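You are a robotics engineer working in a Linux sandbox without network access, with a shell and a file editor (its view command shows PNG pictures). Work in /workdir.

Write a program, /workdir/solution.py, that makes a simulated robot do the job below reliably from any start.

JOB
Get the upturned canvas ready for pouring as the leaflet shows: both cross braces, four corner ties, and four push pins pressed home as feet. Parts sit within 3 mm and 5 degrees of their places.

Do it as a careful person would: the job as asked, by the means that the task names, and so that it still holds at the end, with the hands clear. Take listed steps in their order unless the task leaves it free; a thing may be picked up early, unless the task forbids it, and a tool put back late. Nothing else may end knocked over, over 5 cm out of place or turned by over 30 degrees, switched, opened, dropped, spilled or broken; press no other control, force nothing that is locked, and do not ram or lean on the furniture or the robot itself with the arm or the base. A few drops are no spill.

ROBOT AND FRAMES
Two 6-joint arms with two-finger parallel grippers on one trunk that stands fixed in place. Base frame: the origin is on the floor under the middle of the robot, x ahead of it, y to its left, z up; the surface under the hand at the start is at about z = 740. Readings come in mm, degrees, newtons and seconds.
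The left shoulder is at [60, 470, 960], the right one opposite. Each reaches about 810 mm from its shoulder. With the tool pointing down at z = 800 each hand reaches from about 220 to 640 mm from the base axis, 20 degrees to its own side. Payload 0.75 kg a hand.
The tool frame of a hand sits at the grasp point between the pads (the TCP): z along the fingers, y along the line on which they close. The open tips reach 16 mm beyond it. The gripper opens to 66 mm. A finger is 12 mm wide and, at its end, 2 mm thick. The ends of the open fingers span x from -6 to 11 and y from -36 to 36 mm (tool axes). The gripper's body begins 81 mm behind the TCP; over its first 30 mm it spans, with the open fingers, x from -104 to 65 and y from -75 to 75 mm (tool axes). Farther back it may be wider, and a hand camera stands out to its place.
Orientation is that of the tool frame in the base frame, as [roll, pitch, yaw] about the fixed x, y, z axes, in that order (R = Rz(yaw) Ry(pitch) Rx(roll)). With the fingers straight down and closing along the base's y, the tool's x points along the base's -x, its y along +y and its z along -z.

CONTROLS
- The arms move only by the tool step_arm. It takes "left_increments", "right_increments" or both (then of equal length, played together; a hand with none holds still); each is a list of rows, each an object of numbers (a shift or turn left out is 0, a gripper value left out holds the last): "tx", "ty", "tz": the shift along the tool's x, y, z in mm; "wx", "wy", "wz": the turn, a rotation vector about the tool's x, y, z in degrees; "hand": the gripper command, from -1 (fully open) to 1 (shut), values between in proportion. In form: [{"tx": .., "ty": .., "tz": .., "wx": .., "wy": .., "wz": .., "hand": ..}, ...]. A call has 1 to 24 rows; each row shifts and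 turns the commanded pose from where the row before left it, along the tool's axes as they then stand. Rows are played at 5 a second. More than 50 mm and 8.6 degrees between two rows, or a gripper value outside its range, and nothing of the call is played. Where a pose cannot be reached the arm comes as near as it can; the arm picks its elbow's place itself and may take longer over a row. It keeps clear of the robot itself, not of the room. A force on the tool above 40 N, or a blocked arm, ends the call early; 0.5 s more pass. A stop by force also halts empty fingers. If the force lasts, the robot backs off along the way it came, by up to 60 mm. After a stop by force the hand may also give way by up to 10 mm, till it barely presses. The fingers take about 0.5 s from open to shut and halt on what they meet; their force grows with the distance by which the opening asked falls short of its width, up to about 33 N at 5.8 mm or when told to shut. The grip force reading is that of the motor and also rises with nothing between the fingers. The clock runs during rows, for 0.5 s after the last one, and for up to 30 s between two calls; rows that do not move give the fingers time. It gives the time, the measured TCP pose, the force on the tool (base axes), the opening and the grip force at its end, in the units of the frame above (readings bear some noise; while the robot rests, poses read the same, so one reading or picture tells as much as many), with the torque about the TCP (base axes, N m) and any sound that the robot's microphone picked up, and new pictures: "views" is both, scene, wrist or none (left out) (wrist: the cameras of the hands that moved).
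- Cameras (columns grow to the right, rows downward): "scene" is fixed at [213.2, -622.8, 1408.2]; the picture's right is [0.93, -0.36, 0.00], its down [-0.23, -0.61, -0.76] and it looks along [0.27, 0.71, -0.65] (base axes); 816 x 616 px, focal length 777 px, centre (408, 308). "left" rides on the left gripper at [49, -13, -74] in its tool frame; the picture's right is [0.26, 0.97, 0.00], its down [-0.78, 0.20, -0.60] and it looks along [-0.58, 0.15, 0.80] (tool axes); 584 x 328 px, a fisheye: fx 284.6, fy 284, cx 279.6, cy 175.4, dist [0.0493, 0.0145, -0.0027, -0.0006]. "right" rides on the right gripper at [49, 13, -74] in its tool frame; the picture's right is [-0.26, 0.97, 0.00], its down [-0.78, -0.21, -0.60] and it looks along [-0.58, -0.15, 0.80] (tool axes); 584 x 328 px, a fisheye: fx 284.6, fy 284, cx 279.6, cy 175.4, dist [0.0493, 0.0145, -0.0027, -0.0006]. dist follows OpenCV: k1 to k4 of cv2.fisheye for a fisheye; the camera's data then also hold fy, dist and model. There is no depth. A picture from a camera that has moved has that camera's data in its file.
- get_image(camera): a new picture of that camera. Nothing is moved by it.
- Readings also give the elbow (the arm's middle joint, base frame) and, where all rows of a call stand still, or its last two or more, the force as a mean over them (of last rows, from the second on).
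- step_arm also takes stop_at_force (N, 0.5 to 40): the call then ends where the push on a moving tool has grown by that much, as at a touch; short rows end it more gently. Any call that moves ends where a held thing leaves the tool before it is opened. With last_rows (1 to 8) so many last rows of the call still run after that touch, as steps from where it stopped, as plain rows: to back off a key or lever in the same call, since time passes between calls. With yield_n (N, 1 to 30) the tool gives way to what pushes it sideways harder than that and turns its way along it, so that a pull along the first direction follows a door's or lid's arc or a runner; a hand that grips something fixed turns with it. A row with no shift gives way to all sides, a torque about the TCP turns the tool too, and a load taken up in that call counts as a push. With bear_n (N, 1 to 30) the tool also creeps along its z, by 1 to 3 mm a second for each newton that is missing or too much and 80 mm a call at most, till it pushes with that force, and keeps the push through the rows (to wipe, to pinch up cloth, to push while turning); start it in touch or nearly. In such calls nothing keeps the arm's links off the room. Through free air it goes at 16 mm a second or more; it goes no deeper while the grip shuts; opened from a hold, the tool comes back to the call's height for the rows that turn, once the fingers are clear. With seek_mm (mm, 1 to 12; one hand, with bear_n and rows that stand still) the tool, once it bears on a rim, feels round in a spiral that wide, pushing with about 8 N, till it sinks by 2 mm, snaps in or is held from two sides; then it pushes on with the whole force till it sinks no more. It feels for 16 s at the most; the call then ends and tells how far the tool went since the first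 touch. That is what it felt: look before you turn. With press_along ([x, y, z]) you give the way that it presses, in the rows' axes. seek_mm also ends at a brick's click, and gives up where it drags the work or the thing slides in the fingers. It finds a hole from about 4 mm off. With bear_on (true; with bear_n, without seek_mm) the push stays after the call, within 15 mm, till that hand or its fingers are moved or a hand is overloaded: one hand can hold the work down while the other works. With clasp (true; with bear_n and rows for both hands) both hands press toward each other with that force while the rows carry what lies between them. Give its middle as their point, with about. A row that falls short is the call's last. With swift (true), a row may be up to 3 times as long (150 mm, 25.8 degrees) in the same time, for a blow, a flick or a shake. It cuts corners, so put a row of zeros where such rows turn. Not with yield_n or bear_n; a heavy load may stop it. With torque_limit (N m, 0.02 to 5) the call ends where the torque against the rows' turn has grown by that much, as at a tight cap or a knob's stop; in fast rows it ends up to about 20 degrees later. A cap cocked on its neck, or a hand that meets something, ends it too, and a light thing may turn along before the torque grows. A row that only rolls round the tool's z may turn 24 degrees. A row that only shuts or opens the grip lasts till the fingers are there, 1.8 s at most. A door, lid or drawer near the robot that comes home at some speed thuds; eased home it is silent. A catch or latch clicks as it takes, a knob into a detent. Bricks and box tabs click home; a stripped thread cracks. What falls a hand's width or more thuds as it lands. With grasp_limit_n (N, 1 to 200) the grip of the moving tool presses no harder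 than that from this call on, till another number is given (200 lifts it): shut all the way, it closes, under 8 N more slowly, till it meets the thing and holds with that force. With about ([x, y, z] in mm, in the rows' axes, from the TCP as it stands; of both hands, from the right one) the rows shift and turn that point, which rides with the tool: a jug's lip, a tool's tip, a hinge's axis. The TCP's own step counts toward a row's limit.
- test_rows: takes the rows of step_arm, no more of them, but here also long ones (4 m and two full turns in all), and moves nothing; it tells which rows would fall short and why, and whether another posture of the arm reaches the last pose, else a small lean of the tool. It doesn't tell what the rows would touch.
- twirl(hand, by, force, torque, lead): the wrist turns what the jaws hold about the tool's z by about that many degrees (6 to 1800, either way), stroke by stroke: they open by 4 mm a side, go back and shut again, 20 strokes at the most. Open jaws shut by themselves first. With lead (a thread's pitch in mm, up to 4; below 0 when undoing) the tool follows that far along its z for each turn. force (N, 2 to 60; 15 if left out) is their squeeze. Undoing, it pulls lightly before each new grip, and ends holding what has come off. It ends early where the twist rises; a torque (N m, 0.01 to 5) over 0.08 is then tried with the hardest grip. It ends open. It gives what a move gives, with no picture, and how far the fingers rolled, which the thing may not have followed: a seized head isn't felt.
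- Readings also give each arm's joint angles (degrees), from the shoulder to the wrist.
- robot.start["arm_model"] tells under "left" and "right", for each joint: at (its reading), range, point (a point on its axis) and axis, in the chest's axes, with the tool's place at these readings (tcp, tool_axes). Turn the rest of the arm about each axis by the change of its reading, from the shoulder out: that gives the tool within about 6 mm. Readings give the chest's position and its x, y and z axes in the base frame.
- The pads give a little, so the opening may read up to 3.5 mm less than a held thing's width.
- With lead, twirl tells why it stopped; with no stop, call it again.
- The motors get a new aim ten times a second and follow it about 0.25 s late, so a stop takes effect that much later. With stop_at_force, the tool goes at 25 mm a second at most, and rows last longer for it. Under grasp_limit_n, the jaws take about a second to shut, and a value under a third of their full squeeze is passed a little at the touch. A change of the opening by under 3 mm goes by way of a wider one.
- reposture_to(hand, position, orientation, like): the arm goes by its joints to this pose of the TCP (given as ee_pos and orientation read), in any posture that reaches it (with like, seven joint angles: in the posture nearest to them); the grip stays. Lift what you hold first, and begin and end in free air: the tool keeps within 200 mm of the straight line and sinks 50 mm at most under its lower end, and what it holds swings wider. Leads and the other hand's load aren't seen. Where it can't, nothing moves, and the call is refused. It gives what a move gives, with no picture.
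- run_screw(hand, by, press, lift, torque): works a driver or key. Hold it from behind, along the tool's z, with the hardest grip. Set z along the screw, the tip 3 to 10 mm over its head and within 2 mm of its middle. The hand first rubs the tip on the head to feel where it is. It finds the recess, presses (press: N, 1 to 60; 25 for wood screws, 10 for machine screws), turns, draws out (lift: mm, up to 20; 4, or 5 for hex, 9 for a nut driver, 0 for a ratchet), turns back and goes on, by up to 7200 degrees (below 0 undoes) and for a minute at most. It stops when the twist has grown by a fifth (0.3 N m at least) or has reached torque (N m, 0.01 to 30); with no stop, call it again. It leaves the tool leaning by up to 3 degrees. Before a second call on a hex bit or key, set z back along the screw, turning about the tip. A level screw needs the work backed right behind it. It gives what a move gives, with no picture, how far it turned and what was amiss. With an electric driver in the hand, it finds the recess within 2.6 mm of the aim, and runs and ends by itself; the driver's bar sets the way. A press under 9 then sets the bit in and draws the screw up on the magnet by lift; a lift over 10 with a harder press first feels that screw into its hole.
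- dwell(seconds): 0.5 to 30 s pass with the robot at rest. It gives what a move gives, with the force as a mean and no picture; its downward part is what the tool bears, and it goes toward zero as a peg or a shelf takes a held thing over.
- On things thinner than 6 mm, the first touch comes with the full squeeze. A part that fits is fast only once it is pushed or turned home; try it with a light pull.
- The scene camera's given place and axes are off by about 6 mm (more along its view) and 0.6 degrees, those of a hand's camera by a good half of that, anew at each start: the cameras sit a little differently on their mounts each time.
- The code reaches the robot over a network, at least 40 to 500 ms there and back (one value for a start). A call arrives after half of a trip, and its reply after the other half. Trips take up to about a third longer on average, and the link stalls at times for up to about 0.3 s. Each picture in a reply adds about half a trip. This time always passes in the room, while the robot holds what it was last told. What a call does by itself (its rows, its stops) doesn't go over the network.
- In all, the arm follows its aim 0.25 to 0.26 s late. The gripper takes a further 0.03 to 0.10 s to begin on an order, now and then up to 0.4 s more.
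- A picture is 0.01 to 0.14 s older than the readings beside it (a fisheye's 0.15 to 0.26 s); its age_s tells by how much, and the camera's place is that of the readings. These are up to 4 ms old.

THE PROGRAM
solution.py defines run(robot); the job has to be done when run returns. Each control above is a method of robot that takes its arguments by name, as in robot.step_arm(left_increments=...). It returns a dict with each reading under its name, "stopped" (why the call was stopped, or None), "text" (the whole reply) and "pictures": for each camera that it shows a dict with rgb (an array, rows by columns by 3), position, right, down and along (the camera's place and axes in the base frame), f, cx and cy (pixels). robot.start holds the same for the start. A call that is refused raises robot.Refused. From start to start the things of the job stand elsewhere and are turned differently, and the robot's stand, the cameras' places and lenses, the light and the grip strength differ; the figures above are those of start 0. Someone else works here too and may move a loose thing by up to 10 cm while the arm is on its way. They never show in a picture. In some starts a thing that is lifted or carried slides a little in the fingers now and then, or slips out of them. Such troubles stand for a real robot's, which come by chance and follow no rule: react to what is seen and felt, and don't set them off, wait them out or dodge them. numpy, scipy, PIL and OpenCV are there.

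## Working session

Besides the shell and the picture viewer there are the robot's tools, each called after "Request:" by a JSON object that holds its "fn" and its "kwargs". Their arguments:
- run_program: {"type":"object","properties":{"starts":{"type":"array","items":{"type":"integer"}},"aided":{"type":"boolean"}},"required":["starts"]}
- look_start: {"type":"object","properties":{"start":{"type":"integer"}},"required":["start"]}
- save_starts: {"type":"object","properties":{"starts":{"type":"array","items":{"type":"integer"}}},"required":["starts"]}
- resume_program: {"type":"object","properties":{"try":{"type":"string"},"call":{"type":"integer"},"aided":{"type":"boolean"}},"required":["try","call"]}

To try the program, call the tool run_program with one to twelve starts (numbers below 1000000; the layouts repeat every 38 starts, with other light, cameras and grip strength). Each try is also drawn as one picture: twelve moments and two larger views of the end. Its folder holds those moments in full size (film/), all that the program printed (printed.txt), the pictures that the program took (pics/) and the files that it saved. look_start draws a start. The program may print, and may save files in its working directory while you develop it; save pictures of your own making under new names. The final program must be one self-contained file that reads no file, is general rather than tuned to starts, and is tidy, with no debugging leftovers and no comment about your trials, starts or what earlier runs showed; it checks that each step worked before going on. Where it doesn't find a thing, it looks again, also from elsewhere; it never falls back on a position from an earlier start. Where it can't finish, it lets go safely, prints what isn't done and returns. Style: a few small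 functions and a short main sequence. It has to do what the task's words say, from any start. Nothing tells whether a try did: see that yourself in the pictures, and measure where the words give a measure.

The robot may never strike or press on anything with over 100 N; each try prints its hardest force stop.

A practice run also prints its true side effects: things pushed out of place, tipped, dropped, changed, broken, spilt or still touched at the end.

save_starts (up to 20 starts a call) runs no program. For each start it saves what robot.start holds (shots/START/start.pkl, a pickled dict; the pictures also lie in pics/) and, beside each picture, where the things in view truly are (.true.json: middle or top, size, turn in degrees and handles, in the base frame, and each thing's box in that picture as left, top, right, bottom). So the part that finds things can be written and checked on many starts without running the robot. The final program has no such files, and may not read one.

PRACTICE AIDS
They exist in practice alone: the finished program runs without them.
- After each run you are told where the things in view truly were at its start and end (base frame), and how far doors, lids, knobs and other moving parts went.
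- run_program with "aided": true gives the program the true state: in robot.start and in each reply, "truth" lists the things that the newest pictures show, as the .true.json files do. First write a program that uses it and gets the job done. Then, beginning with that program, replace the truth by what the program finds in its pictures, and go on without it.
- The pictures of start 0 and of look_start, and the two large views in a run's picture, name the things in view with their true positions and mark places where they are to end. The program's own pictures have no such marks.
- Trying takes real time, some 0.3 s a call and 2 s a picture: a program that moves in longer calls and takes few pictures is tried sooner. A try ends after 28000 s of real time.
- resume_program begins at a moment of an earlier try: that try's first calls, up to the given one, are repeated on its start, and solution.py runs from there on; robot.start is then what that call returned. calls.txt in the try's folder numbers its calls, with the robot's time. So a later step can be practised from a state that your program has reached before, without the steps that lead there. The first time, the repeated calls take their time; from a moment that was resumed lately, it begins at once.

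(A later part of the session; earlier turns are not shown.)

View /workdir/tmp/a.jpg

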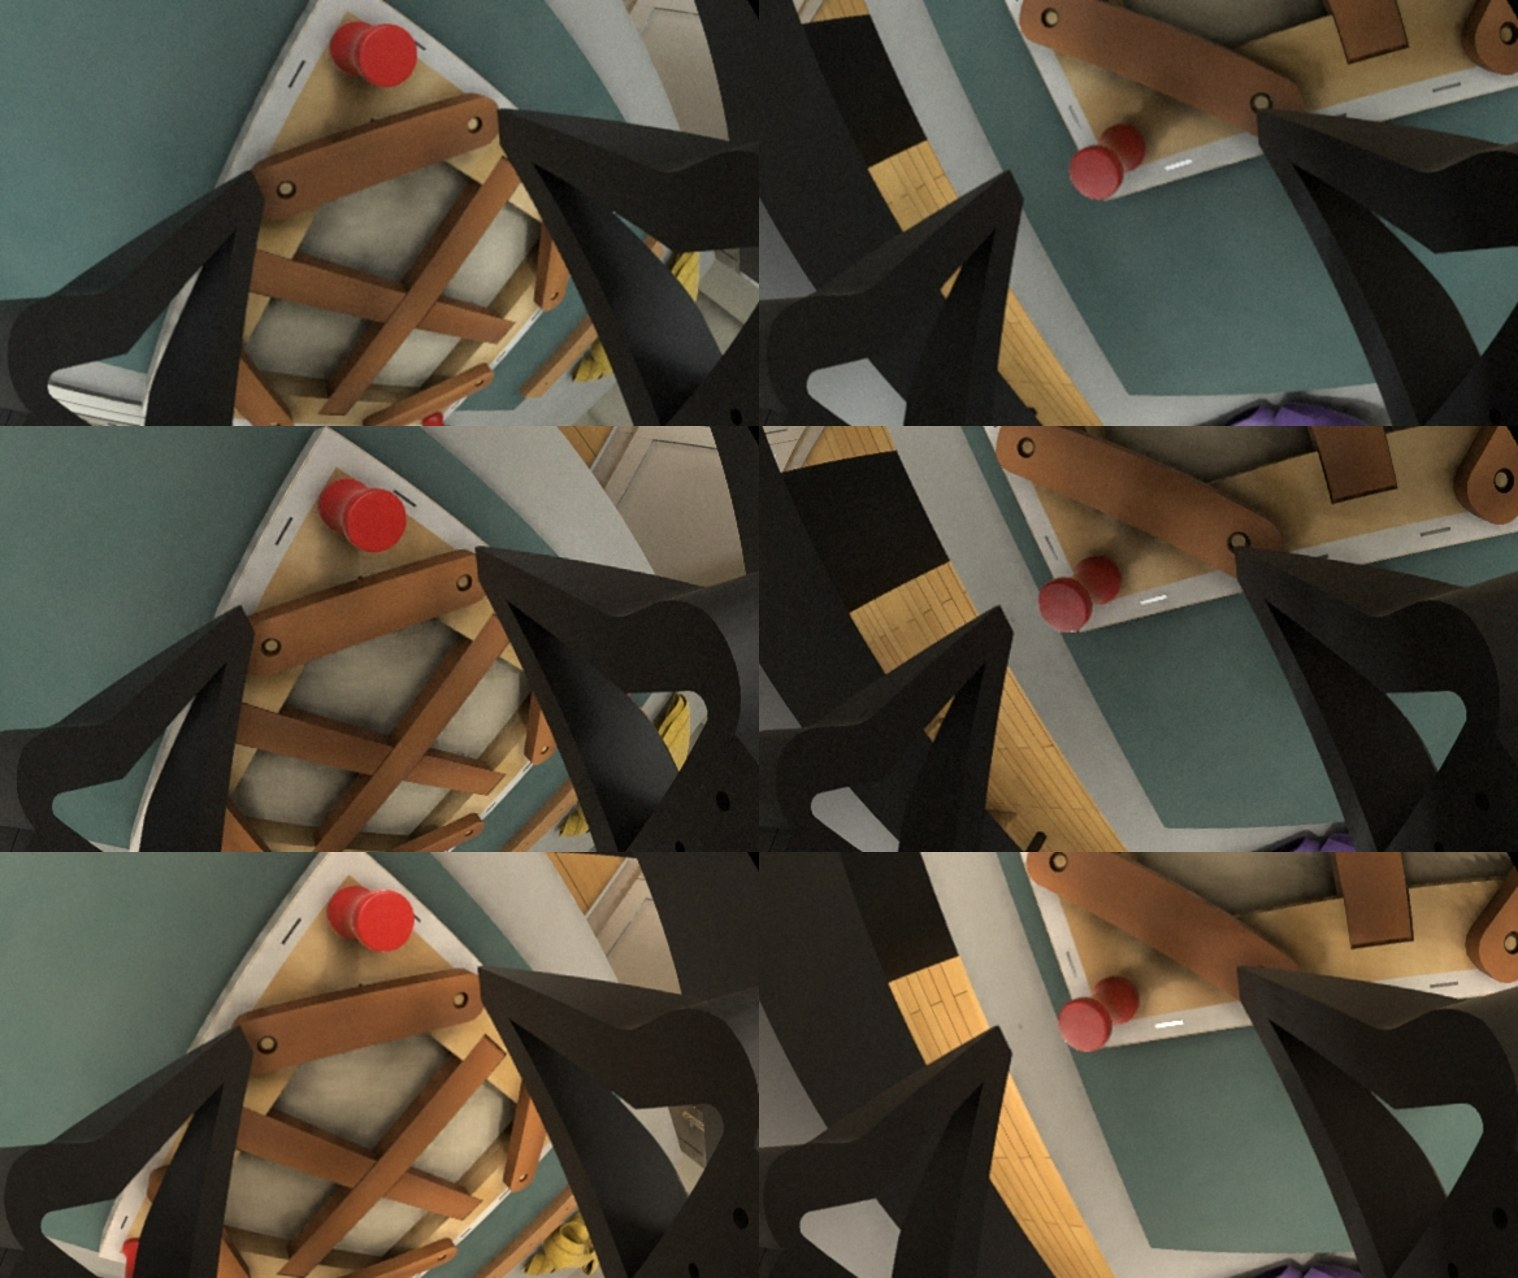

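Request:
{"fn": "run_program", "kwargs": {"starts": [161,162,163,164,165,166,167,168,169,170,171,172]}}

```text
start 161: the program ran to its end; ended at 1138 s after 726 calls; force stops 0; side effects: none; picture: runs/054_start161/film.png
truly, at the start (base frame, mm): upturned canvas middle [435.0, 2.0, 759.0], turned -90.0 degrees; cross brace middle [435.0, 148.0, 751.0], turned 180.0 degrees; cross brace middle [435.0, 196.0, 751.0], turned 180.0 degrees; corner tie middle [357.0, -196.0, 750.0], turned -87.0 degrees; corner tie middle [409.0, -196.0, 750.0], turned -92.0 degrees; corner tie middle [461.0, -196.0, 750.0], turned -89.0 degrees; corner tie middle [535.0, -174.0, 750.0], turned 88.0 degrees; red push pin middle [278.0, 47.0, 749.0], turned 23.0 degrees; red push pin middle [274.0, 236.0, 749.0], turned 119.0 degrees; red push pin middle [634.0, 251.0, 749.0], turned -57.0 degrees; red push pin middle [669.0, 274.0, 749.0], turned -103.0 degrees; prep board middle [435.0, 2.0, 748.0], turned -90.0 degrees; purple t-shirt middle [399.0, -397.0, 761.0], its own corners (two of the hem, then the upper outer ends) [[356.0, -405.0, 745.0], [342.0, -378.0, 742.0], [385.0, -442.0, 741.0], [342.0, -324.0, 741.0]], the middle of its top edge [438.0, -408.0, 746.0], 27% lying open; yellow t-shirt middle [412.0, 380.0, 763.0], its own corners (two of the hem, then the upper outer ends) [[321.0, 389.0, 742.0], [370.0, 311.0, 755.0], [437.0, 279.0, 751.0], [410.0, 487.0, 741.0]], the middle of its top edge [503.0, 316.0, 754.0], 24% lying open; leaflet middle [696.0, -30.0, 873.0], turned -89.0 degrees
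truly, at the end (base frame, mm): upturned canvas middle [439.0, -1.0, 759.0], turned -90.0 degrees; cross brace middle [439.0, -1.0, 760.0], turned -90.0 degrees; cross brace middle [439.0, -1.0, 760.0], turned 0.0 degrees; corner tie middle [373.0, 65.0, 769.0], turned 45.0 degrees; corner tie middle [505.0, -67.0, 769.0], turned -134.0 degrees; corner tie middle [374.0, -67.0, 769.0], turned -45.0 degrees; corner tie middle [504.0, 65.0, 769.0], turned -45.0 degrees; red push pin middle [532.0, -93.0, 775.0], turned 60.0 degrees; red push pin middle [530.0, 91.0, 775.0], turned -99.0 degrees; red push pin middle [346.0, 90.0, 775.0], turned -122.0 degrees; red push pin middle [348.0, -94.0, 775.0], turned -136.0 degrees; teal paint jar middle [350.0, -600.0, 772.0], turned -100.0 degrees; gold paint jar middle [335.0, -685.0, 772.0], turned -83.0 degrees; purple t-shirt middle [399.0, -397.0, 761.0], its own corners (two of the hem, then the upper outer ends) [[356.0, -405.0, 745.0], [342.0, -378.0, 742.0], [385.0, -442.0, 741.0], [342.0, -324.0, 741.0]], the middle of its top edge [438.0, -408.0, 746.0], 27% lying open; yellow t-shirt middle [412.0, 380.0, 763.0], its own corners (two of the hem, then the upper outer ends) [[321.0, 389.0, 742.0], [370.0, 311.0, 755.0], [437.0, 279.0, 751.0], [410.0, 487.0, 741.0]], the middle of its top edge [503.0, 316.0, 754.0], 24% lying open; pink paint jar middle [425.0, -665.0, 772.0], turned -87.0 degrees
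Both braces, four ties and four pins are in place.

start 162: the program ran to its end; ended at 1188 s after 712 calls; force stops 0; side effects: none; picture: runs/054_start162/film.png
truly, at the start (base frame, mm): upturned canvas middle [435.0, 2.0, 759.0], turned -90.0 degrees; cross brace middle [435.0, 148.0, 751.0], turned -180.0 degrees; cross brace middle [435.0, 196.0, 751.0], turned -180.0 degrees; corner tie middle [324.0, -216.0, 750.0], turned -93.0 degrees; corner tie middle [409.0, -196.0, 750.0], turned -92.0 degrees; corner tie middle [461.0, -196.0, 750.0], turned -89.0 degrees; corner tie middle [513.0, -196.0, 750.0], turned -94.0 degrees; red push pin middle [297.0, 25.0, 752.0], turned -43.0 degrees; red push pin middle [327.0, 131.0, 755.0], turned 42.0 degrees; red push pin middle [604.0, 318.0, 749.0], turned -63.0 degrees; red push pin middle [583.0, 193.0, 749.0], turned -64.0 degrees; prep board middle [435.0, 2.0, 748.0], turned -90.0 degrees; purple t-shirt middle [399.0, -397.0, 761.0], its own corners (two of the hem, then the upper outer ends) [[356.0, -405.0, 745.0], [342.0, -378.0, 742.0], [385.0, -442.0, 741.0], [342.0, -324.0, 741.0]], the middle of its top edge [438.0, -408.0, 746.0], 27% lying open; leaflet middle [693.0, 2.0, 873.0], turned -90.0 degrees; yellow t-shirt middle [412.0, 380.0, 763.0], its own corners (two of the hem, then the upper outer ends) [[321.0, 389.0, 742.0], [370.0, 311.0, 755.0], [437.0, 279.0, 751.0], [410.0, 487.0, 741.0]], the middle of its top edge [503.0, 316.0, 754.0], 24% lying open
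truly, at the end (base frame, mm): upturned canvas middle [436.0, 1.0, 759.0], turned -90.0 degrees; cross brace middle [436.0, 1.0, 760.0], turned 90.0 degrees; cross brace middle [436.0, 2.0, 760.0], turned 0.0 degrees; corner tie middle [502.0, -64.0, 769.0], turned 45.0 degrees; corner tie middle [502.0, 67.0, 769.0], turned -45.0 degrees; corner tie middle [370.0, 67.0, 769.0], turned 45.0 degrees; corner tie middle [370.0, -65.0, 769.0], turned 135.0 degrees; red push pin middle [528.0, -91.0, 775.0], turned 74.0 degrees; red push pin middle [344.0, 94.0, 775.0], turned 38.0 degrees; red push pin middle [528.0, 93.0, 775.0], turned -142.0 degrees; red push pin middle [344.0, -91.0, 775.0], turned -85.0 degrees; teal paint jar middle [350.0, -600.0, 772.0], turned -100.0 degrees; purple t-shirt middle [399.0, -397.0, 761.0], its own corners (two of the hem, then the upper outer ends) [[356.0, -405.0, 745.0], [342.0, -378.0, 742.0], [385.0, -442.0, 741.0], [342.0, -324.0, 741.0]], the middle of its top edge [438.0, -408.0, 746.0], 27% lying open; gold paint jar middle [335.0, -685.0, 772.0], turned -83.0 degrees; yellow t-shirt middle [412.0, 380.0, 763.0], its own corners (two of the hem, then the upper outer ends) [[321.0, 389.0, 742.0], [370.0, 311.0, 755.0], [437.0, 279.0, 751.0], [410.0, 487.0, 741.0]], the middle of its top edge [503.0, 316.0, 754.0], 24% lying open; pink paint jar middle [425.0, -665.0, 772.0], turned -87.0 degrees
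Both braces, four ties and four pins are in place.

start 163: the program ran to its end; ended at 1288 s after 680 calls; force stops 0; side effects: none; picture: runs/054_start163/film.png
truly, at the start (base frame, mm): upturned canvas middle [435.0, 2.0, 759.0], turned -90.0 degrees; cross brace middle [435.0, 148.0, 751.0], turned -180.0 degrees; cross brace middle [435.0, 196.0, 751.0], turned -180.0 degrees; corner tie middle [375.0, -174.0, 750.0], turned -117.0 degrees; corner tie middle [429.0, -210.0, 750.0], turned 89.0 degrees; corner tie middle [523.0, -201.0, 750.0], turned -15.0 degrees; corner tie middle [309.0, -170.0, 750.0], turned 85.0 degrees; red push pin middle [547.0, 217.0, 755.0], turned 115.0 degrees; red push pin middle [288.0, 155.0, 749.0], turned 104.0 degrees; red push pin middle [616.0, 253.0, 749.0], turned 108.0 degrees; red push pin middle [373.0, 248.0, 767.0], turned 117.0 degrees; prep board middle [435.0, 2.0, 748.0], turned -90.0 degrees; yellow t-shirt middle [411.0, 380.0, 763.0], its own corners (two of the hem, then the upper outer ends) [[321.0, 389.0, 742.0], [370.0, 311.0, 755.0], [437.0, 279.0, 751.0], [410.0, 487.0, 741.0]], the middle of its top edge [503.0, 316.0, 754.0], 24% lying open
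truly, at the end (base frame, mm): upturned canvas middle [438.0, 1.0, 759.0], turned -90.0 degrees; cross brace middle [438.0, 1.0, 760.0], turned 90.0 degrees; cross brace middle [438.0, 1.0, 760.0], turned 0.0 degrees; corner tie middle [505.0, 67.0, 769.0], turned -45.0 degrees; corner tie middle [373.0, 67.0, 769.0], turned -135.0 degrees; corner tie middle [504.0, -65.0, 769.0], turned 45.0 degrees; corner tie middle [372.0, -64.0, 769.0], turned -45.0 degrees; red push pin middle [346.0, 93.0, 775.0], turned -68.0 degrees; red push pin middle [530.0, -91.0, 775.0], turned 46.0 degrees; red push pin middle [530.0, 93.0, 775.0], turned -141.0 degrees; red push pin middle [345.0, -90.0, 775.0], turned -87.0 degrees; teal paint jar middle [350.0, -600.0, 772.0], turned -100.0 degrees; purple t-shirt middle [400.0, -397.0, 761.0], its own corners (two of the hem, then the upper outer ends) [[357.0, -405.0, 745.0], [342.0, -378.0, 742.0], [386.0, -442.0, 741.0], [342.0, -323.0, 741.0]], the middle of its top edge [438.0, -408.0, 746.0], 27% lying open; gold paint jar middle [335.0, -685.0, 772.0], turned -83.0 degrees; yellow t-shirt middle [411.0, 380.0, 763.0], its own corners (two of the hem, then the upper outer ends) [[321.0, 389.0, 742.0], [369.0, 311.0, 755.0], [437.0, 280.0, 751.0], [410.0, 487.0, 741.0]], the middle of its top edge [503.0, 316.0, 754.0], 24% lying open; pink paint jar middle [425.0, -665.0, 772.0], turned -87.0 degrees
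truly, parts that move: brown carton left bottom flap turns from 90 (shut) to 0 (open) degrees: 0 at the start, 0 to 0 on the way, 0 at the end
Both braces, four ties and four pins are in place.

start 164: the program ran to its end; ended at 1069 s after 622 calls; force stops 0; side effects: none; picture: runs/054_start164/film.png
truly, at the start (base frame, mm): upturned canvas middle [385.0, -48.0, 759.0], turned -90.0 degrees; cross brace middle [385.0, 98.0, 751.0], turned 180.0 degrees; cross brace middle [385.0, 146.0, 751.0], turned 180.0 degrees; corner tie middle [273.0, -203.0, 750.0], turned -26.0 degrees; corner tie middle [359.0, -246.0, 750.0], turned -92.0 degrees; corner tie middle [411.0, -246.0, 750.0], turned -89.0 degrees; corner tie middle [463.0, -246.0, 750.0], turned -94.0 degrees; red push pin middle [263.0, 228.0, 749.0], turned -170.0 degrees; red push pin middle [527.0, 239.0, 749.0], turned -36.0 degrees; red push pin middle [347.0, 198.0, 767.0], turned 107.0 degrees; red push pin middle [557.0, 246.0, 749.0], turned 140.0 degrees; prep board middle [385.0, -48.0, 748.0], turned -90.0 degrees; yellow t-shirt middle [362.0, 330.0, 763.0], its own corners (two of the hem, then the upper outer ends) [[271.0, 339.0, 742.0], [320.0, 261.0, 755.0], [387.0, 229.0, 751.0], [360.0, 437.0, 741.0]], the middle of its top edge [453.0, 266.0, 754.0], 24% lying open; leaflet middle [646.0, -33.0, 873.0], turned -92.0 degrees; purple t-shirt middle [349.0, -447.0, 761.0], its own corners (two of the hem, then the upper outer ends) [[306.0, -455.0, 745.0], [292.0, -428.0, 742.0], [335.0, -492.0, 741.0], [292.0, -374.0, 741.0]], the middle of its top edge [388.0, -458.0, 746.0], 27% lying open
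truly, at the end (base frame, mm): upturned canvas middle [384.0, -51.0, 759.0], turned -90.0 degrees; cross brace middle [384.0, -51.0, 760.0], turned -90.0 degrees; cross brace middle [385.0, -51.0, 760.0], turned 0.0 degrees; corner tie middle [451.0, -116.0, 769.0], turned 45.0 degrees; corner tie middle [450.0, 16.0, 769.0], turned 135.0 degrees; corner tie middle [318.0, -117.0, 769.0], turned 135.0 degrees; corner tie middle [319.0, 15.0, 769.0], turned -135.0 degrees; red push pin middle [476.0, 41.0, 775.0], turned -99.0 degrees; red push pin middle [477.0, -143.0, 775.0], turned 28.0 degrees; red push pin middle [293.0, -143.0, 775.0], turned -5.0 degrees; red push pin middle [292.0, 41.0, 775.0], turned -179.0 degrees; purple t-shirt middle [349.0, -447.0, 761.0], its own corners (two of the hem, then the upper outer ends) [[306.0, -455.0, 745.0], [292.0, -428.0, 742.0], [335.0, -492.0, 741.0], [292.0, -374.0, 741.0]], the middle of its top edge [388.0, -458.0, 746.0], 27% lying open; teal paint jar middle [300.0, -650.0, 772.0], turned -100.0 degrees; pink paint jar middle [375.0, -715.0, 772.0], turned -87.0 degrees; gold paint jar middle [285.0, -735.0, 772.0], turned -83.0 degrees; shipping label middle [520.0, -670.0, 815.0], turned -90.0 degrees
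Both braces, four ties and four pins are in place.

start 165: the program ran to its end; ended at 1218 s after 740 calls; force stops 0; side effects: none; picture: runs/054_start165/film.png
truly, at the start (base frame, mm): upturned canvas middle [385.0, -48.0, 759.0], turned -90.0 degrees; cross brace middle [385.0, 98.0, 751.0], turned 180.0 degrees; cross brace middle [385.0, 146.0, 751.0], turned 180.0 degrees; corner tie middle [285.0, -248.0, 750.0], turned 27.0 degrees; corner tie middle [359.0, -246.0, 750.0], turned -92.0 degrees; corner tie middle [411.0, -246.0, 750.0], turned -89.0 degrees; corner tie middle [498.0, -253.0, 750.0], turned -115.0 degrees; red push pin middle [552.0, 218.0, 749.0], turned -63.0 degrees; red push pin middle [274.0, 173.0, 755.0], turned 178.0 degrees; red push pin middle [535.0, 53.0, 753.0], turned -41.0 degrees; red push pin middle [559.0, 281.0, 749.0], turned -11.0 degrees; prep board middle [385.0, -48.0, 748.0], turned -90.0 degrees; yellow t-shirt middle [362.0, 330.0, 763.0], its own corners (two of the hem, then the upper outer ends) [[271.0, 339.0, 742.0], [320.0, 261.0, 755.0], [387.0, 229.0, 751.0], [360.0, 437.0, 741.0]], the middle of its top edge [453.0, 266.0, 754.0], 24% lying open; leaflet middle [643.0, -48.0, 873.0], turned -90.0 degrees; purple t-shirt middle [349.0, -447.0, 761.0], its own corners (two of the hem, then the upper outer ends) [[306.0, -455.0, 745.0], [292.0, -428.0, 742.0], [335.0, -492.0, 741.0], [292.0, -374.0, 741.0]], the middle of its top edge [388.0, -458.0, 746.0], 27% lying open
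truly, at the end (base frame, mm): upturned canvas middle [386.0, -50.0, 759.0], turned -90.0 degrees; cross brace middle [386.0, -49.0, 760.0], turned -91.0 degrees; cross brace middle [385.0, -49.0, 760.0], turned 0.0 degrees; corner tie middle [319.0, -115.0, 769.0], turned -46.0 degrees; corner tie middle [451.0, -115.0, 769.0], turned -135.0 degrees; corner tie middle [452.0, 16.0, 769.0], turned -45.0 degrees; corner tie middle [320.0, 17.0, 769.0], turned -135.0 degrees; red push pin middle [293.0, -141.0, 775.0], turned -128.0 degrees; red push pin middle [294.0, 43.0, 775.0], turned 136.0 degrees; red push pin middle [477.0, -142.0, 775.0], turned 26.0 degrees; red push pin middle [478.0, 42.0, 775.0], turned -128.0 degrees; purple t-shirt middle [349.0, -447.0, 761.0], its own corners (two of the hem, then the upper outer ends) [[306.0, -455.0, 745.0], [292.0, -428.0, 742.0], [335.0, -492.0, 741.0], [292.0, -374.0, 741.0]], the middle of its top edge [388.0, -458.0, 746.0], 27% lying open; teal paint jar middle [300.0, -650.0, 772.0], turned -100.0 degrees; yellow t-shirt middle [362.0, 330.0, 763.0], its own corners (two of the hem, then the upper outer ends) [[271.0, 339.0, 742.0], [320.0, 261.0, 755.0], [387.0, 229.0, 751.0], [360.0, 437.0, 741.0]], the middle of its top edge [453.0, 266.0, 754.0], 24% lying open; gold paint jar middle [285.0, -735.0, 772.0], turned -83.0 degrees; pink paint jar middle [375.0, -715.0, 772.0], turned -87.0 degrees
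Both braces, four ties and four pins are in place.

start 166: the program ran to its end; ended at 1072 s after 657 calls; force stops 0; side effects: none; picture: runs/054_start166/film.png
truly, at the start (base frame, mm): upturned canvas middle [435.0, 2.0, 759.0], turned -90.0 degrees; cross brace middle [435.0, 148.0, 751.0], turned -180.0 degrees; cross brace middle [435.0, 196.0, 751.0], turned -180.0 degrees; corner tie middle [339.0, -208.0, 750.0], turned 76.0 degrees; corner tie middle [409.0, -196.0, 750.0], turned -92.0 degrees; corner tie middle [461.0, -196.0, 750.0], turned -89.0 degrees; corner tie middle [513.0, -196.0, 750.0], turned -94.0 degrees; red push pin middle [597.0, 251.0, 749.0], turned 91.0 degrees; red push pin middle [544.0, 172.0, 755.0], turned 98.0 degrees; red push pin middle [546.0, 252.0, 758.0], turned 165.0 degrees; red push pin middle [277.0, 266.0, 749.0], turned 58.0 degrees; prep board middle [435.0, 2.0, 748.0], turned -90.0 degrees; purple t-shirt middle [399.0, -397.0, 761.0], its own corners (two of the hem, then the upper outer ends) [[356.0, -405.0, 745.0], [342.0, -378.0, 742.0], [385.0, -442.0, 741.0], [342.0, -324.0, 741.0]], the middle of its top edge [438.0, -408.0, 746.0], 27% lying open; yellow t-shirt middle [412.0, 380.0, 763.0], its own corners (two of the hem, then the upper outer ends) [[321.0, 389.0, 742.0], [370.0, 311.0, 755.0], [437.0, 279.0, 751.0], [410.0, 487.0, 741.0]], the middle of its top edge [503.0, 316.0, 754.0], 24% lying open; leaflet middle [693.0, 2.0, 873.0], turned -90.0 degrees
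truly, at the end (base frame, mm): upturned canvas middle [440.0, -1.0, 759.0], turned -90.0 degrees; cross brace middle [440.0, -1.0, 760.0], turned 90.0 degrees; cross brace middle [441.0, -2.0, 760.0], turned 0.0 degrees; corner tie middle [375.0, 65.0, 769.0], turned -135.0 degrees; corner tie middle [506.0, 64.0, 769.0], turned -45.0 degrees; corner tie middle [506.0, -67.0, 769.0], turned -135.0 degrees; corner tie middle [374.0, -67.0, 769.0], turned 135.0 degrees; red push pin middle [532.0, -94.0, 775.0], turned 74.0 degrees; red push pin middle [533.0, 90.0, 775.0], turned -120.0 degrees; red push pin middle [349.0, 91.0, 775.0], turned 32.0 degrees; red push pin middle [348.0, -93.0, 775.0], turned -133.0 degrees; teal paint jar middle [350.0, -600.0, 772.0], turned -100.0 degrees; purple t-shirt middle [399.0, -397.0, 761.0], its own corners (two of the hem, then the upper outer ends) [[356.0, -405.0, 745.0], [342.0, -378.0, 742.0], [385.0, -442.0, 741.0], [342.0, -324.0, 741.0]], the middle of its top edge [438.0, -408.0, 746.0], 27% lying open; gold paint jar middle [335.0, -685.0, 772.0], turned -83.0 degrees; yellow t-shirt middle [412.0, 380.0, 763.0], its own corners (two of the hem, then the upper outer ends) [[321.0, 389.0, 742.0], [370.0, 311.0, 755.0], [437.0, 279.0, 751.0], [410.0, 487.0, 741.0]], the middle of its top edge [503.0, 316.0, 754.0], 24% lying open; pink paint jar middle [425.0, -665.0, 772.0], turned -87.0 degrees
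Both braces, four ties and four pins are in place.

start 167: the program ran to its end; ended at 1110 s after 720 calls; force stops 0; side effects: none; picture: runs/054_start167/film.png
truly, at the start (base frame, mm): upturned canvas middle [400.0, 9.0, 759.0], turned 180.0 degrees; cross brace middle [435.0, 148.0, 751.0], turned 180.0 degrees; cross brace middle [435.0, 196.0, 751.0], turned -180.0 degrees; corner tie middle [357.0, -196.0, 750.0], turned -87.0 degrees; corner tie middle [409.0, -196.0, 750.0], turned -92.0 degrees; corner tie middle [461.0, -196.0, 750.0], turned -89.0 degrees; corner tie middle [313.0, -183.0, 750.0], turned 80.0 degrees; red push pin middle [527.0, 289.0, 749.0], turned -54.0 degrees; red push pin middle [559.0, 225.0, 755.0], turned -121.0 degrees; red push pin middle [276.0, 279.0, 749.0], turned 128.0 degrees; red push pin middle [543.0, -59.0, 755.0], turned 99.0 degrees; yellow t-shirt middle [412.0, 380.0, 763.0], its own corners (two of the hem, then the upper outer ends) [[321.0, 389.0, 742.0], [370.0, 311.0, 755.0], [437.0, 279.0, 751.0], [410.0, 487.0, 741.0]], the middle of its top edge [503.0, 316.0, 754.0], 24% lying open; prep board middle [435.0, 2.0, 748.0], turned -90.0 degrees; purple t-shirt middle [399.0, -397.0, 761.0], its own corners (two of the hem, then the upper outer ends) [[356.0, -405.0, 745.0], [342.0, -378.0, 742.0], [385.0, -442.0, 741.0], [342.0, -324.0, 741.0]], the middle of its top edge [438.0, -408.0, 746.0], 27% lying open; leaflet middle [693.0, 2.0, 873.0], turned -90.0 degrees
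truly, at the end (base frame, mm): upturned canvas middle [400.0, 8.0, 759.0], turned 180.0 degrees; cross brace middle [400.0, 8.0, 760.0], turned -90.0 degrees; cross brace middle [400.0, 8.0, 760.0], turned 180.0 degrees; corner tie middle [333.0, -57.0, 769.0], turned -46.0 degrees; corner tie middle [465.0, -58.0, 769.0], turned -136.0 degrees; corner tie middle [334.0, 75.0, 769.0], turned 44.0 degrees; corner tie middle [466.0, 74.0, 769.0], turned 135.0 degrees; red push pin middle [307.0, -83.0, 775.0], turned 19.0 degrees; red push pin middle [492.0, 99.0, 775.0], turned -116.0 degrees; teal paint jar middle [350.0, -600.0, 772.0], turned -100.0 degrees; purple t-shirt middle [399.0, -397.0, 761.0], its own corners (two of the hem, then the upper outer ends) [[356.0, -405.0, 745.0], [342.0, -378.0, 742.0], [385.0, -442.0, 741.0], [342.0, -324.0, 741.0]], the middle of its top edge [438.0, -408.0, 746.0], 27% lying open; gold paint jar middle [335.0, -685.0, 772.0], turned -83.0 degrees; yellow t-shirt middle [412.0, 380.0, 763.0], its own corners (two of the hem, then the upper outer ends) [[321.0, 389.0, 742.0], [370.0, 311.0, 755.0], [437.0, 279.0, 751.0], [410.0, 487.0, 741.0]], the middle of its top edge [503.0, 316.0, 754.0], 24% lying open; pink paint jar middle [425.0, -665.0, 772.0], turned -87.0 degrees; shipping label middle [570.0, -620.0, 815.0], turned -90.0 degrees; label feeder middle [596.0, -620.0, 777.0], turned -90.0 degrees
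Both braces, four ties and four pins are in place.

start 168: the program ran to its end; ended at 1792 s after 902 calls; force stops 0; side effects: none; picture: runs/054_start168/film.png
truly, at the start (base frame, mm): upturned canvas middle [435.0, 52.0, 759.0], turned -90.0 degrees; cross brace middle [435.0, 198.0, 751.0], turned -180.0 degrees; cross brace middle [435.0, 246.0, 751.0], turned -180.0 degrees; corner tie middle [309.0, -162.0, 750.0], turned -122.0 degrees; corner tie middle [409.0, -146.0, 750.0], turned -92.0 degrees; corner tie middle [461.0, -146.0, 750.0], turned -89.0 degrees; corner tie middle [513.0, -146.0, 750.0], turned -94.0 degrees; red push pin middle [268.0, 136.0, 749.0], turned 136.0 degrees; red push pin middle [409.0, 296.0, 767.0], turned 90.0 degrees; red push pin middle [294.0, 275.0, 751.0], turned -77.0 degrees; red push pin middle [582.0, 173.0, 749.0], turned 176.0 degrees; yellow t-shirt middle [411.0, 430.0, 763.0], its own corners (two of the hem, then the upper outer ends) [[321.0, 439.0, 742.0], [369.0, 361.0, 755.0], [437.0, 329.0, 751.0], [409.0, 537.0, 741.0]], the middle of its top edge [503.0, 366.0, 754.0], 24% lying open; prep board middle [435.0, 52.0, 748.0], turned -90.0 degrees; purple t-shirt middle [400.0, -347.0, 761.0], its own corners (two of the hem, then the upper outer ends) [[357.0, -355.0, 745.0], [342.0, -328.0, 742.0], [386.0, -392.0, 741.0], [342.0, -273.0, 741.0]], the middle of its top edge [438.0, -358.0, 746.0], 27% lying open; leaflet middle [693.0, 52.0, 873.0], turned -90.0 degrees
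truly, at the end (base frame, mm): upturned canvas middle [438.0, 49.0, 759.0], turned -90.0 degrees; cross brace middle [438.0, 49.0, 760.0], turned 90.0 degrees; cross brace middle [438.0, 49.0, 760.0], turned 0.0 degrees; corner tie middle [372.0, 114.0, 769.0], turned 45.0 degrees; corner tie middle [503.0, 115.0, 769.0], turned 135.0 degrees; corner tie middle [504.0, -16.0, 769.0], turned -135.0 degrees; corner tie middle [373.0, -17.0, 769.0], turned 135.0 degrees; red push pin middle [530.0, 142.0, 775.0], turned -117.0 degrees; red push pin middle [347.0, -43.0, 775.0], turned 36.0 degrees; red push pin middle [346.0, 141.0, 775.0], turned -85.0 degrees; teal paint jar middle [350.0, -550.0, 772.0], turned -100.0 degrees; gold paint jar middle [335.0, -635.0, 772.0], turned -83.0 degrees; pink paint jar middle [425.0, -615.0, 772.0], turned -87.0 degrees; yellow t-shirt middle [411.0, 430.0, 763.0], its own corners (two of the hem, then the upper outer ends) [[321.0, 439.0, 742.0], [369.0, 361.0, 755.0], [437.0, 330.0, 751.0], [409.0, 537.0, 741.0]], the middle of its top edge [503.0, 366.0, 754.0], 24% lying open; purple t-shirt middle [400.0, -347.0, 761.0], its own corners (two of the hem, then the upper outer ends) [[357.0, -355.0, 745.0], [342.0, -328.0, 742.0], [386.0, -392.0, 741.0], [342.0, -273.0, 741.0]], the middle of its top edge [438.0, -358.0, 746.0], 27% lying open; shipping label middle [570.0, -570.0, 815.0], turned -90.0 degrees
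Both braces, four ties and four pins are in place.

start 169: the program ran to its end; ended at 1533 s after 704 calls; force stops 0; side effects: none; picture: runs/054_start169/film.png
truly, at the start (base frame, mm): upturned canvas middle [485.0, -48.0, 759.0], turned -90.0 degrees; cross brace middle [485.0, 98.0, 751.0], turned 180.0 degrees; cross brace middle [485.0, 146.0, 751.0], turned 180.0 degrees; corner tie middle [378.0, -239.0, 750.0], turned -139.0 degrees; corner tie middle [459.0, -246.0, 750.0], turned -92.0 degrees; corner tie middle [511.0, -246.0, 750.0], turned -89.0 degrees; corner tie middle [563.0, -246.0, 750.0], turned -94.0 degrees; red push pin middle [321.0, -66.0, 749.0], turned 145.0 degrees; red push pin middle [459.0, 196.0, 767.0], turned 90.0 degrees; red push pin middle [612.0, 141.0, 755.0], turned -13.0 degrees; red push pin middle [595.0, 235.0, 749.0], turned -110.0 degrees; prep board middle [485.0, -48.0, 748.0], turned -90.0 degrees; yellow t-shirt middle [462.0, 330.0, 763.0], its own corners (two of the hem, then the upper outer ends) [[371.0, 339.0, 742.0], [420.0, 261.0, 755.0], [487.0, 229.0, 751.0], [460.0, 437.0, 741.0]], the middle of its top edge [553.0, 266.0, 754.0], 24% lying open; purple t-shirt middle [449.0, -447.0, 761.0], its own corners (two of the hem, then the upper outer ends) [[406.0, -455.0, 745.0], [392.0, -428.0, 742.0], [435.0, -492.0, 741.0], [392.0, -374.0, 741.0]], the middle of its top edge [488.0, -458.0, 746.0], 27% lying open; leaflet middle [742.0, 25.0, 873.0], turned -91.0 degrees
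truly, at the end (base frame, mm): upturned canvas middle [489.0, -50.0, 759.0], turned -90.0 degrees; cross brace middle [489.0, -50.0, 760.0], turned 90.0 degrees; cross brace middle [489.0, -50.0, 760.0], turned 180.0 degrees; corner tie middle [423.0, -115.0, 769.0], turned 135.0 degrees; corner tie middle [556.0, 16.0, 769.0], turned 135.0 degrees; corner tie middle [555.0, -116.0, 769.0], turned 44.0 degrees; corner tie middle [424.0, 17.0, 769.0], turned -136.0 degrees; red push pin middle [582.0, 42.0, 775.0], turned -102.0 degrees; red push pin middle [397.0, -141.0, 775.0], turned 57.0 degrees; red push pin middle [581.0, -142.0, 775.0], turned 76.0 degrees; red push pin middle [398.0, 43.0, 775.0], turned -28.0 degrees; teal paint jar middle [400.0, -650.0, 772.0], turned -100.0 degrees; purple t-shirt middle [449.0, -447.0, 761.0], its own corners (two of the hem, then the upper outer ends) [[406.0, -455.0, 745.0], [392.0, -428.0, 742.0], [435.0, -492.0, 741.0], [392.0, -374.0, 741.0]], the middle of its top edge [488.0, -458.0, 746.0], 27% lying open; gold paint jar middle [385.0, -735.0, 772.0], turned -83.0 degrees; yellow t-shirt middle [462.0, 330.0, 763.0], its own corners (two of the hem, then the upper outer ends) [[371.0, 339.0, 742.0], [420.0, 261.0, 755.0], [487.0, 229.0, 751.0], [460.0, 437.0, 741.0]], the middle of its top edge [553.0, 266.0, 754.0], 24% lying open; pink paint jar middle [475.0, -715.0, 772.0], turned -87.0 degrees
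Both braces, four ties and four pins are in place.

start 170: the program ran to its end; ended at 1350 s after 714 calls; force stops 0; side effects: none; picture: runs/054_start170/film.png
truly, at the start (base frame, mm): upturned canvas middle [385.0, -48.0, 759.0], turned -90.0 degrees; cross brace middle [385.0, 98.0, 751.0], turned 180.0 degrees; cross brace middle [385.0, 146.0, 751.0], turned 180.0 degrees; corner tie middle [307.0, -246.0, 750.0], turned -87.0 degrees; corner tie middle [359.0, -246.0, 750.0], turned -92.0 degrees; corner tie middle [411.0, -246.0, 750.0], turned -89.0 degrees; corner tie middle [463.0, -246.0, 750.0], turned -94.0 degrees; red push pin middle [226.0, 36.0, 749.0], turned 11.0 degrees; red push pin middle [485.0, 261.0, 749.0], turned 76.0 degrees; red push pin middle [235.0, 157.0, 749.0], turned 77.0 degrees; red push pin middle [533.0, 132.0, 749.0], turned 149.0 degrees; prep board middle [385.0, -48.0, 748.0], turned -90.0 degrees; leaflet middle [642.0, -3.0, 873.0], turned -92.0 degrees; purple t-shirt middle [349.0, -447.0, 761.0], its own corners (two of the hem, then the upper outer ends) [[306.0, -455.0, 745.0], [292.0, -428.0, 742.0], [335.0, -492.0, 741.0], [292.0, -374.0, 741.0]], the middle of its top edge [388.0, -458.0, 746.0], 27% lying open; yellow t-shirt middle [362.0, 330.0, 763.0], its own corners (two of the hem, then the upper outer ends) [[271.0, 339.0, 742.0], [320.0, 261.0, 755.0], [387.0, 229.0, 751.0], [360.0, 437.0, 741.0]], the middle of its top edge [453.0, 266.0, 754.0], 24% lying open; folded teal t-shirt middle [600.0, -429.0, 770.0], turned -89.0 degrees
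truly, at the end (base frame, mm): upturned canvas middle [387.0, -50.0, 759.0], turned -90.0 degrees; cross brace middle [387.0, -50.0, 760.0], turned 90.0 degrees; cross brace middle [387.0, -50.0, 760.0], turned 0.0 degrees; corner tie middle [453.0, -116.0, 769.0], turned 45.0 degrees; corner tie middle [453.0, 16.0, 769.0], turned 135.0 degrees; corner tie middle [321.0, 16.0, 769.0], turned 45.0 degrees; corner tie middle [321.0, -116.0, 769.0], turned 135.0 degrees; red push pin middle [295.0, 42.0, 775.0], turned -122.0 degrees; red push pin middle [479.0, -142.0, 775.0], turned 48.0 degrees; red push pin middle [479.0, 42.0, 775.0], turned -100.0 degrees; red push pin middle [295.0, -141.0, 775.0], turned -90.0 degrees; purple t-shirt middle [349.0, -447.0, 761.0], its own corners (two of the hem, then the upper outer ends) [[306.0, -455.0, 745.0], [292.0, -428.0, 742.0], [335.0, -492.0, 741.0], [292.0, -374.0, 741.0]], the middle of its top edge [388.0, -458.0, 746.0], 27% lying open; teal paint jar middle [300.0, -650.0, 772.0], turned -100.0 degrees; yellow t-shirt middle [362.0, 330.0, 763.0], its own corners (two of the hem, then the upper outer ends) [[271.0, 339.0, 742.0], [320.0, 261.0, 755.0], [387.0, 229.0, 751.0], [360.0, 437.0, 741.0]], the middle of its top edge [453.0, 266.0, 754.0], 24% lying open; gold paint jar middle [285.0, -735.0, 772.0], turned -83.0 degrees; pink paint jar middle [375.0, -715.0, 772.0], turned -87.0 degrees
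Both braces, four ties and four pins are in place.

start 171: the program ran to its end; ended at 2650 s after 1352 calls; force stops 0; side effects: none; picture: runs/054_start171/film.png
truly, at the start (base frame, mm): upturned canvas middle [448.0, 13.0, 759.0], turned 1.0 degrees; cross brace middle [435.0, 148.0, 751.0], turned 180.0 degrees; cross brace middle [435.0, 196.0, 751.0], turned 180.0 degrees; corner tie middle [335.0, -189.0, 750.0], turned 111.0 degrees; corner tie middle [409.0, -196.0, 750.0], turned -92.0 degrees; corner tie middle [461.0, -196.0, 750.0], turned -89.0 degrees; corner tie middle [522.0, -184.0, 750.0], turned -73.0 degrees; red push pin middle [318.0, 10.0, 755.0], turned 90.0 degrees; red push pin middle [552.0, 278.0, 749.0], turned -170.0 degrees; red push pin middle [485.0, 244.0, 767.0], turned -107.0 degrees; red push pin middle [283.0, 303.0, 749.0], turned 110.0 degrees; prep board middle [435.0, 2.0, 748.0], turned -90.0 degrees; yellow t-shirt middle [412.0, 380.0, 763.0], its own corners (two of the hem, then the upper outer ends) [[321.0, 389.0, 742.0], [370.0, 311.0, 755.0], [437.0, 279.0, 751.0], [410.0, 487.0, 741.0]], the middle of its top edge [503.0, 316.0, 754.0], 24% lying open; leaflet middle [690.0, 15.0, 873.0], turned -91.0 degrees; purple t-shirt middle [399.0, -397.0, 761.0], its own corners (two of the hem, then the upper outer ends) [[356.0, -405.0, 745.0], [342.0, -378.0, 742.0], [385.0, -442.0, 741.0], [342.0, -324.0, 741.0]], the middle of its top edge [438.0, -408.0, 746.0], 27% lying open
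truly, at the end (base frame, mm): upturned canvas middle [465.0, -4.0, 759.0], turned 0.0 degrees; cross brace middle [465.0, -4.0, 760.0], turned 90.0 degrees; cross brace middle [464.0, -4.0, 760.0], turned 180.0 degrees; corner tie middle [530.0, 61.0, 769.0], turned 135.0 degrees; corner tie middle [399.0, 62.0, 769.0], turned 45.0 degrees; corner tie middle [399.0, -70.0, 769.0], turned 135.0 degrees; corner tie middle [531.0, -71.0, 769.0], turned -135.0 degrees; red push pin middle [557.0, 88.0, 775.0], turned -14.0 degrees; red push pin middle [557.0, -96.0, 775.0], turned 179.0 degrees; red push pin middle [373.0, -96.0, 775.0], turned -58.0 degrees; red push pin middle [373.0, 88.0, 775.0], turned 29.0 degrees; teal paint jar middle [350.0, -600.0, 772.0], turned -100.0 degrees; purple t-shirt middle [399.0, -397.0, 761.0], its own corners (two of the hem, then the upper outer ends) [[356.0, -405.0, 745.0], [342.0, -378.0, 742.0], [385.0, -442.0, 741.0], [342.0, -324.0, 741.0]], the middle of its top edge [438.0, -408.0, 746.0], 27% lying open; gold paint jar middle [335.0, -685.0, 772.0], turned -83.0 degrees; yellow t-shirt middle [412.0, 380.0, 763.0], its own corners (two of the hem, then the upper outer ends) [[321.0, 389.0, 742.0], [370.0, 311.0, 755.0], [437.0, 279.0, 751.0], [410.0, 487.0, 741.0]], the middle of its top edge [503.0, 316.0, 754.0], 24% lying open; shipping label middle [570.0, -620.0, 815.0], turned -90.0 degrees
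truly, parts that move: brown carton left bottom flap turns from 90 (shut) to 0 (open) degrees: 0 at the start, 0 to 0 on the way, 0 at the end
Both braces, four ties and four pins are in place.

start 172: the program ran to its end; ended at 1140 s after 655 calls; force stops 0; side effects: none; picture: runs/054_start172/film.png
truly, at the start (base frame, mm): upturned canvas middle [485.0, -48.0, 759.0], turned -90.0 degrees; cross brace middle [485.0, 98.0, 751.0], turned 180.0 degrees; cross brace middle [485.0, 146.0, 751.0], turned 180.0 degrees; corner tie middle [407.0, -246.0, 750.0], turned -87.0 degrees; corner tie middle [459.0, -246.0, 750.0], turned -92.0 degrees; corner tie middle [511.0, -246.0, 750.0], turned -89.0 degrees; corner tie middle [582.0, -249.0, 750.0], turned 70.0 degrees; red push pin middle [607.0, 228.0, 749.0], turned 175.0 degrees; red push pin middle [645.0, 238.0, 749.0], turned -115.0 degrees; red push pin middle [604.0, 136.0, 755.0], turned 150.0 degrees; red push pin middle [373.0, 85.0, 755.0], turned -129.0 degrees; prep board middle [485.0, -48.0, 748.0], turned -90.0 degrees; yellow t-shirt middle [462.0, 330.0, 763.0], its own corners (two of the hem, then the upper outer ends) [[371.0, 339.0, 742.0], [420.0, 261.0, 755.0], [487.0, 229.0, 751.0], [460.0, 437.0, 741.0]], the middle of its top edge [553.0, 266.0, 754.0], 24% lying open
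truly, at the end (base frame, mm): upturned canvas middle [490.0, -51.0, 759.0], turned -90.0 degrees; cross brace middle [490.0, -51.0, 760.0], turned 90.0 degrees; cross brace middle [490.0, -51.0, 760.0], turned 179.0 degrees; corner tie middle [555.0, -117.0, 769.0], turned 45.0 degrees; corner tie middle [556.0, 15.0, 769.0], turned 135.0 degrees; corner tie middle [424.0, 16.0, 769.0], turned 44.0 degrees; corner tie middle [424.0, -116.0, 769.0], turned -45.0 degrees; red push pin middle [581.0, -143.0, 775.0], turned -170.0 degrees; red push pin middle [398.0, -142.0, 775.0], turned -126.0 degrees; red push pin middle [583.0, 41.0, 775.0], turned -86.0 degrees; teal paint jar middle [400.0, -650.0, 772.0], turned -100.0 degrees; purple t-shirt middle [449.0, -447.0, 761.0], its own corners (two of the hem, then the upper outer ends) [[406.0, -455.0, 745.0], [392.0, -428.0, 742.0], [435.0, -492.0, 741.0], [392.0, -374.0, 741.0]], the middle of its top edge [488.0, -458.0, 746.0], 27% lying open; gold paint jar middle [385.0, -735.0, 772.0], turned -83.0 degrees; yellow t-shirt middle [462.0, 330.0, 763.0], its own corners (two of the hem, then the upper outer ends) [[371.0, 339.0, 742.0], [420.0, 261.0, 755.0], [487.0, 229.0, 751.0], [460.0, 437.0, 741.0]], the middle of its top edge [553.0, 266.0, 754.0], 24% lying open; pink paint jar middle [475.0, -715.0, 772.0], turned -87.0 degrees; shipping label middle [620.0, -670.0, 815.0], turned -90.0 degrees
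Both braces, four ties and four pins are in place.
```

```bash
cd /workdir; cp solution.py old/solution_054_final.py; for s in 167 168 172; do echo $s; ls runs/054_start$s/pics/*.png | sed 's/.*\///' | sort -n | tail -12 | tr '\n' ' '; echo; done; for s in $(seq 161 172); do echo $s $(cat runs/054_start$s/printed.txt); done; head -5 runs/054_start171/calls.txt; grep -v -E "step_arm$|get_image$" runs/054_start1*/calls.txt | head -20; sed -n '/^def final_check/,$p' solution.py | head -5; tail -150 solution.py
```

```text
167
698_left.png 701_left.png 704_left.png 712_left.png 715_left.png 725_left.png 729_left.png 737_left.png 740_left.png 749_left.png 768_left.png 772_left.png 
168
870_left.png 884_left.png 886_left.png 890_left.png 892_left.png 894_left.png 898_left.png 935_left.png 937_left.png 943_left.png 960_left.png 963_left.png 
172
640_left.png 643_left.png 646_left.png 655_left.png 657_left.png 670_left.png 672_left.png 679_left.png 683_left.png 688_left.png 704_right.png 706_right.png 
161 Both braces, four ties and four pins are in place.
162 Both braces, four ties and four pins are in place.
163 Both braces, four ties and four pins are in place.
164 Both braces, four ties and four pins are in place.
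165 Both braces, four ties and four pins are in place.
166 Both braces, four ties and four pins are in place.
167 Both braces, four ties and four pins are in place.
168 Both braces, four ties and four pins are in place.
169 Both braces, four ties and four pins are in place.
170 Both braces, four ties and four pins are in place.
171 Both braces, four ties and four pins are in place.
172 Both braces, four ties and four pins are in place.
1 3.3 s step_arm
2 5.8 s step_arm
3 6.0 s get_image
4 9.4 s step_arm
5 9.6 s get_image
runs/054_start163/calls.txt:634 1099.1 s dwell
runs/054_start163/calls.txt:637 1131.5 s dwell
runs/054_start163/calls.txt:639 1163.1 s dwell
runs/054_start163/calls.txt:641 1194.6 s dwell
runs/054_start163/calls.txt:647 1229.7 s dwell
runs/054_start164/calls.txt:552 876.4 s dwell
runs/054_start164/calls.txt:554 907.8 s dwell
runs/054_start164/calls.txt:559 941.8 s dwell
runs/054_start164/calls.txt:564 975.7 s dwell
runs/054_start168/calls.txt:872 1740.6 s dwell
runs/054_start169/calls.txt:670 1467.3 s dwell
runs/054_start171/calls.txt:1217 2264.7 s dwell
runs/054_start171/calls.txt:1218 2295.4 s dwell
runs/054_start171/calls.txt:1220 2327.2 s dwell
runs/054_start171/calls.txt:1222 2359.0 s dwell
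runs/054_start171/calls.txt:1224 2390.8 s dwell
runs/054_start171/calls.txt:1225 2421.4 s dwell
        arm.settle(shift(*way) @ start, level=3, height=2.5, turn=3, tries=4)
    let_go(arm, 0)


def press_head(bench, slot):
    """Press home a pin that stands proud, with the shut fingertips on its head."""
    ways = holds(bench, 'pin', bench.canvas @ slot.pose, list(itertools.product(bench.arms, touches(PIN_HEAD))))
    if not ways:
        raise Trouble('the head of a pin cannot be reached')
    arm, grip = min(ways, key=lambda key: ways[key].cost)
    place, arm.grip = inv(bench.canvas) @ ways[arm, grip].part, -1.
    travel(bench, arm, shift(z=45) @ ways[arm, grip].tool, rest=1)
    sight_canvas(bench, arm.look(), [], .9)
    lower_tips(arm, bench.canvas @ place @ grip.tool)
    press_pin(arm, inv(grip.tool), bench.canvas @ place)
    let_go(arm, 0)


def firmly_held(move):
    """Whether a part will bear being fitted. A pin must be held by both flanges, or be wedged aslant in its waist."""
    lean = angle(move.held[:3, 2], -UP)
    return move.part.kind != 'pin' or move.arm.opening > 15.9 or move.arm.opening < 13.8 and 42 < lean < 57


def install(bench, move, slot):
    """Fit the held part. If it doesn't go in, it is tried a little nearer or farther, which the camera judges worst."""
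    arm, part = move.arm, move.part
    seat, offsets = press_pin if part.kind == 'pin' else seat_bar, [0, -2, 2, -3.5, 3.5]
    for _ in range(len(offsets)):
        place = stand_off(bench, move, slot.pose) @ shift(offsets[0])
        if not firmly_held(move):
            raise Trouble(f'the {part.kind} sits badly in the fingers')
        if line_up(bench, move, place):
            if seat(arm, move.held, bench.canvas @ place):
                break
            offsets.pop(0)
            arm.ease()
            arm.move(shift(z=15) @ arm.pose, 5)
    else:
        raise Trouble(f'the {part.kind} would not go in')
    bench.loose.remove(part)
    bench.fitted.append(slot)
    bench.unchecked = slot
    bench.redraw()
    let_go(arm, move.put.opening)


# ---------------------------------------------------------------- the job

CORNERS = [frame(rot('z', turn)) for turn in (0, 270, 90, 180)]  # the far ones first
BRACE_SLOTS = [Part('lower brace', flat(0, 0, -5, 90)), Part('upper brace', flat(0, 0, -5, 0))]
TIE_SLOTS = [Part('tie', corner @ flat((HOLE + PEG) / 2, (HOLE + PEG) / 2, 4.5, -45)) for corner in CORNERS]
PIN_SLOTS = [Part('pin', corner @ shift(HOLE, HOLE, 14.5)) for corner in CORNERS]
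SLOTS = BRACE_SLOTS + TIE_SLOTS + PIN_SLOTS  # in the canvas's frame, in the leaflet's order
MOST_STEPS, MOST_TROUBLES = 150, 14
MISHAPS = (Trouble, ValueError, IndexError, cv2.error)  # a step that fails, or a fit that breaks down


def advance(bench, slot):
    """Make one move toward filling a slot. If it goes wrong, the part is put back."""
    move = plan(bench, slot)
    if move.part.kind == 'pin' and not move.part.studied:
        return study_pin(bench, move.part)
    if move.take.grip.width == 0:
        return shove(bench, move)
    try:
        if reach_for(bench, move):
            pick(bench, move)
            if not move.final:
                lay_down(bench, move, move.put)
            elif firmly_held(move):
                install(bench, move, slot)
            else:
                put_back(bench, move)
    except MISHAPS:
        put_back(bench, move)
        raise


def withdraw(bench):
    """Let go and lift the hands clear."""
    bench.redraw()
    for arm in bench.arms:
        if arm.grip > -1:
            let_go(arm, arm.opening + 8 * (arm.grip == 1), max(5, FRAME_TOP + 90 - arm.pose[2, 3]))
            arm.grip = -1.


def find_everything(bench):
    withdraw(bench)
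    if bench.leaflet is None:
        views = calibrate(bench)
        find_fixtures(bench, views)
        survey(bench, views)
    else:
        locate_canvas(bench)
        survey(bench)


def confirm(bench):
    """Check the part that was fitted last, and the tie beside a pin. One that is not home counts as loose again."""
    last = bench.unchecked
    slots = [slot for slot in bench.fitted if 0 < norm(slot.pose[:3, 3] - last.pose[:3, 3]) < 50] + [last]
    errors = inspect(bench, slots)
    for _ in range(2):
        if last.kind == 'pin' and errors[last][2] > 1.8 and in_place('pin', errors[last] / [1.2, 1.2, 5, 2, 2, 1]):
            press_head(bench, last)
            errors = inspect(bench, slots)
    faulty = [slot for slot in slots if not in_place(slot.kind, errors[slot])]
    bench.fitted, bench.unchecked = [slot for slot in bench.fitted if slot not in faulty], None
    if faulty:
        raise Trouble(f'the {faulty[0].kind} is not in its place')


def open_slots(bench):
    return [slot for slot in SLOTS if slot not in bench.fitted or slot is bench.unchecked]


def work(bench):
    for _ in range(MOST_STEPS):
        if not open_slots(bench) or len(bench.troubles) == MOST_TROUBLES:
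            return
        try:
            if not bench.surveyed:
                find_everything(bench)
            elif bench.unchecked:
                confirm(bench)
            else:
                advance(bench, open_slots(bench)[0])
        except MISHAPS as trouble:
            bench.troubles.append(str(trouble))
            bench.surveyed = False


def finish(bench):
    with contextlib.suppress(Trouble):
        withdraw(bench)
        for arm in bench.arms:
            park(bench, arm)
    if open_slots(bench):
        print('Not fitted:', ', '.join(slot.kind for slot in open_slots(bench)))
        print('What went wrong:', '; '.join(dict.fromkeys(bench.troubles)))
    else:
        print('Both braces, four ties and four pins are in place.')


def run(robot):
    bench = Bench(robot)
    work(bench)
    finish(bench)
```

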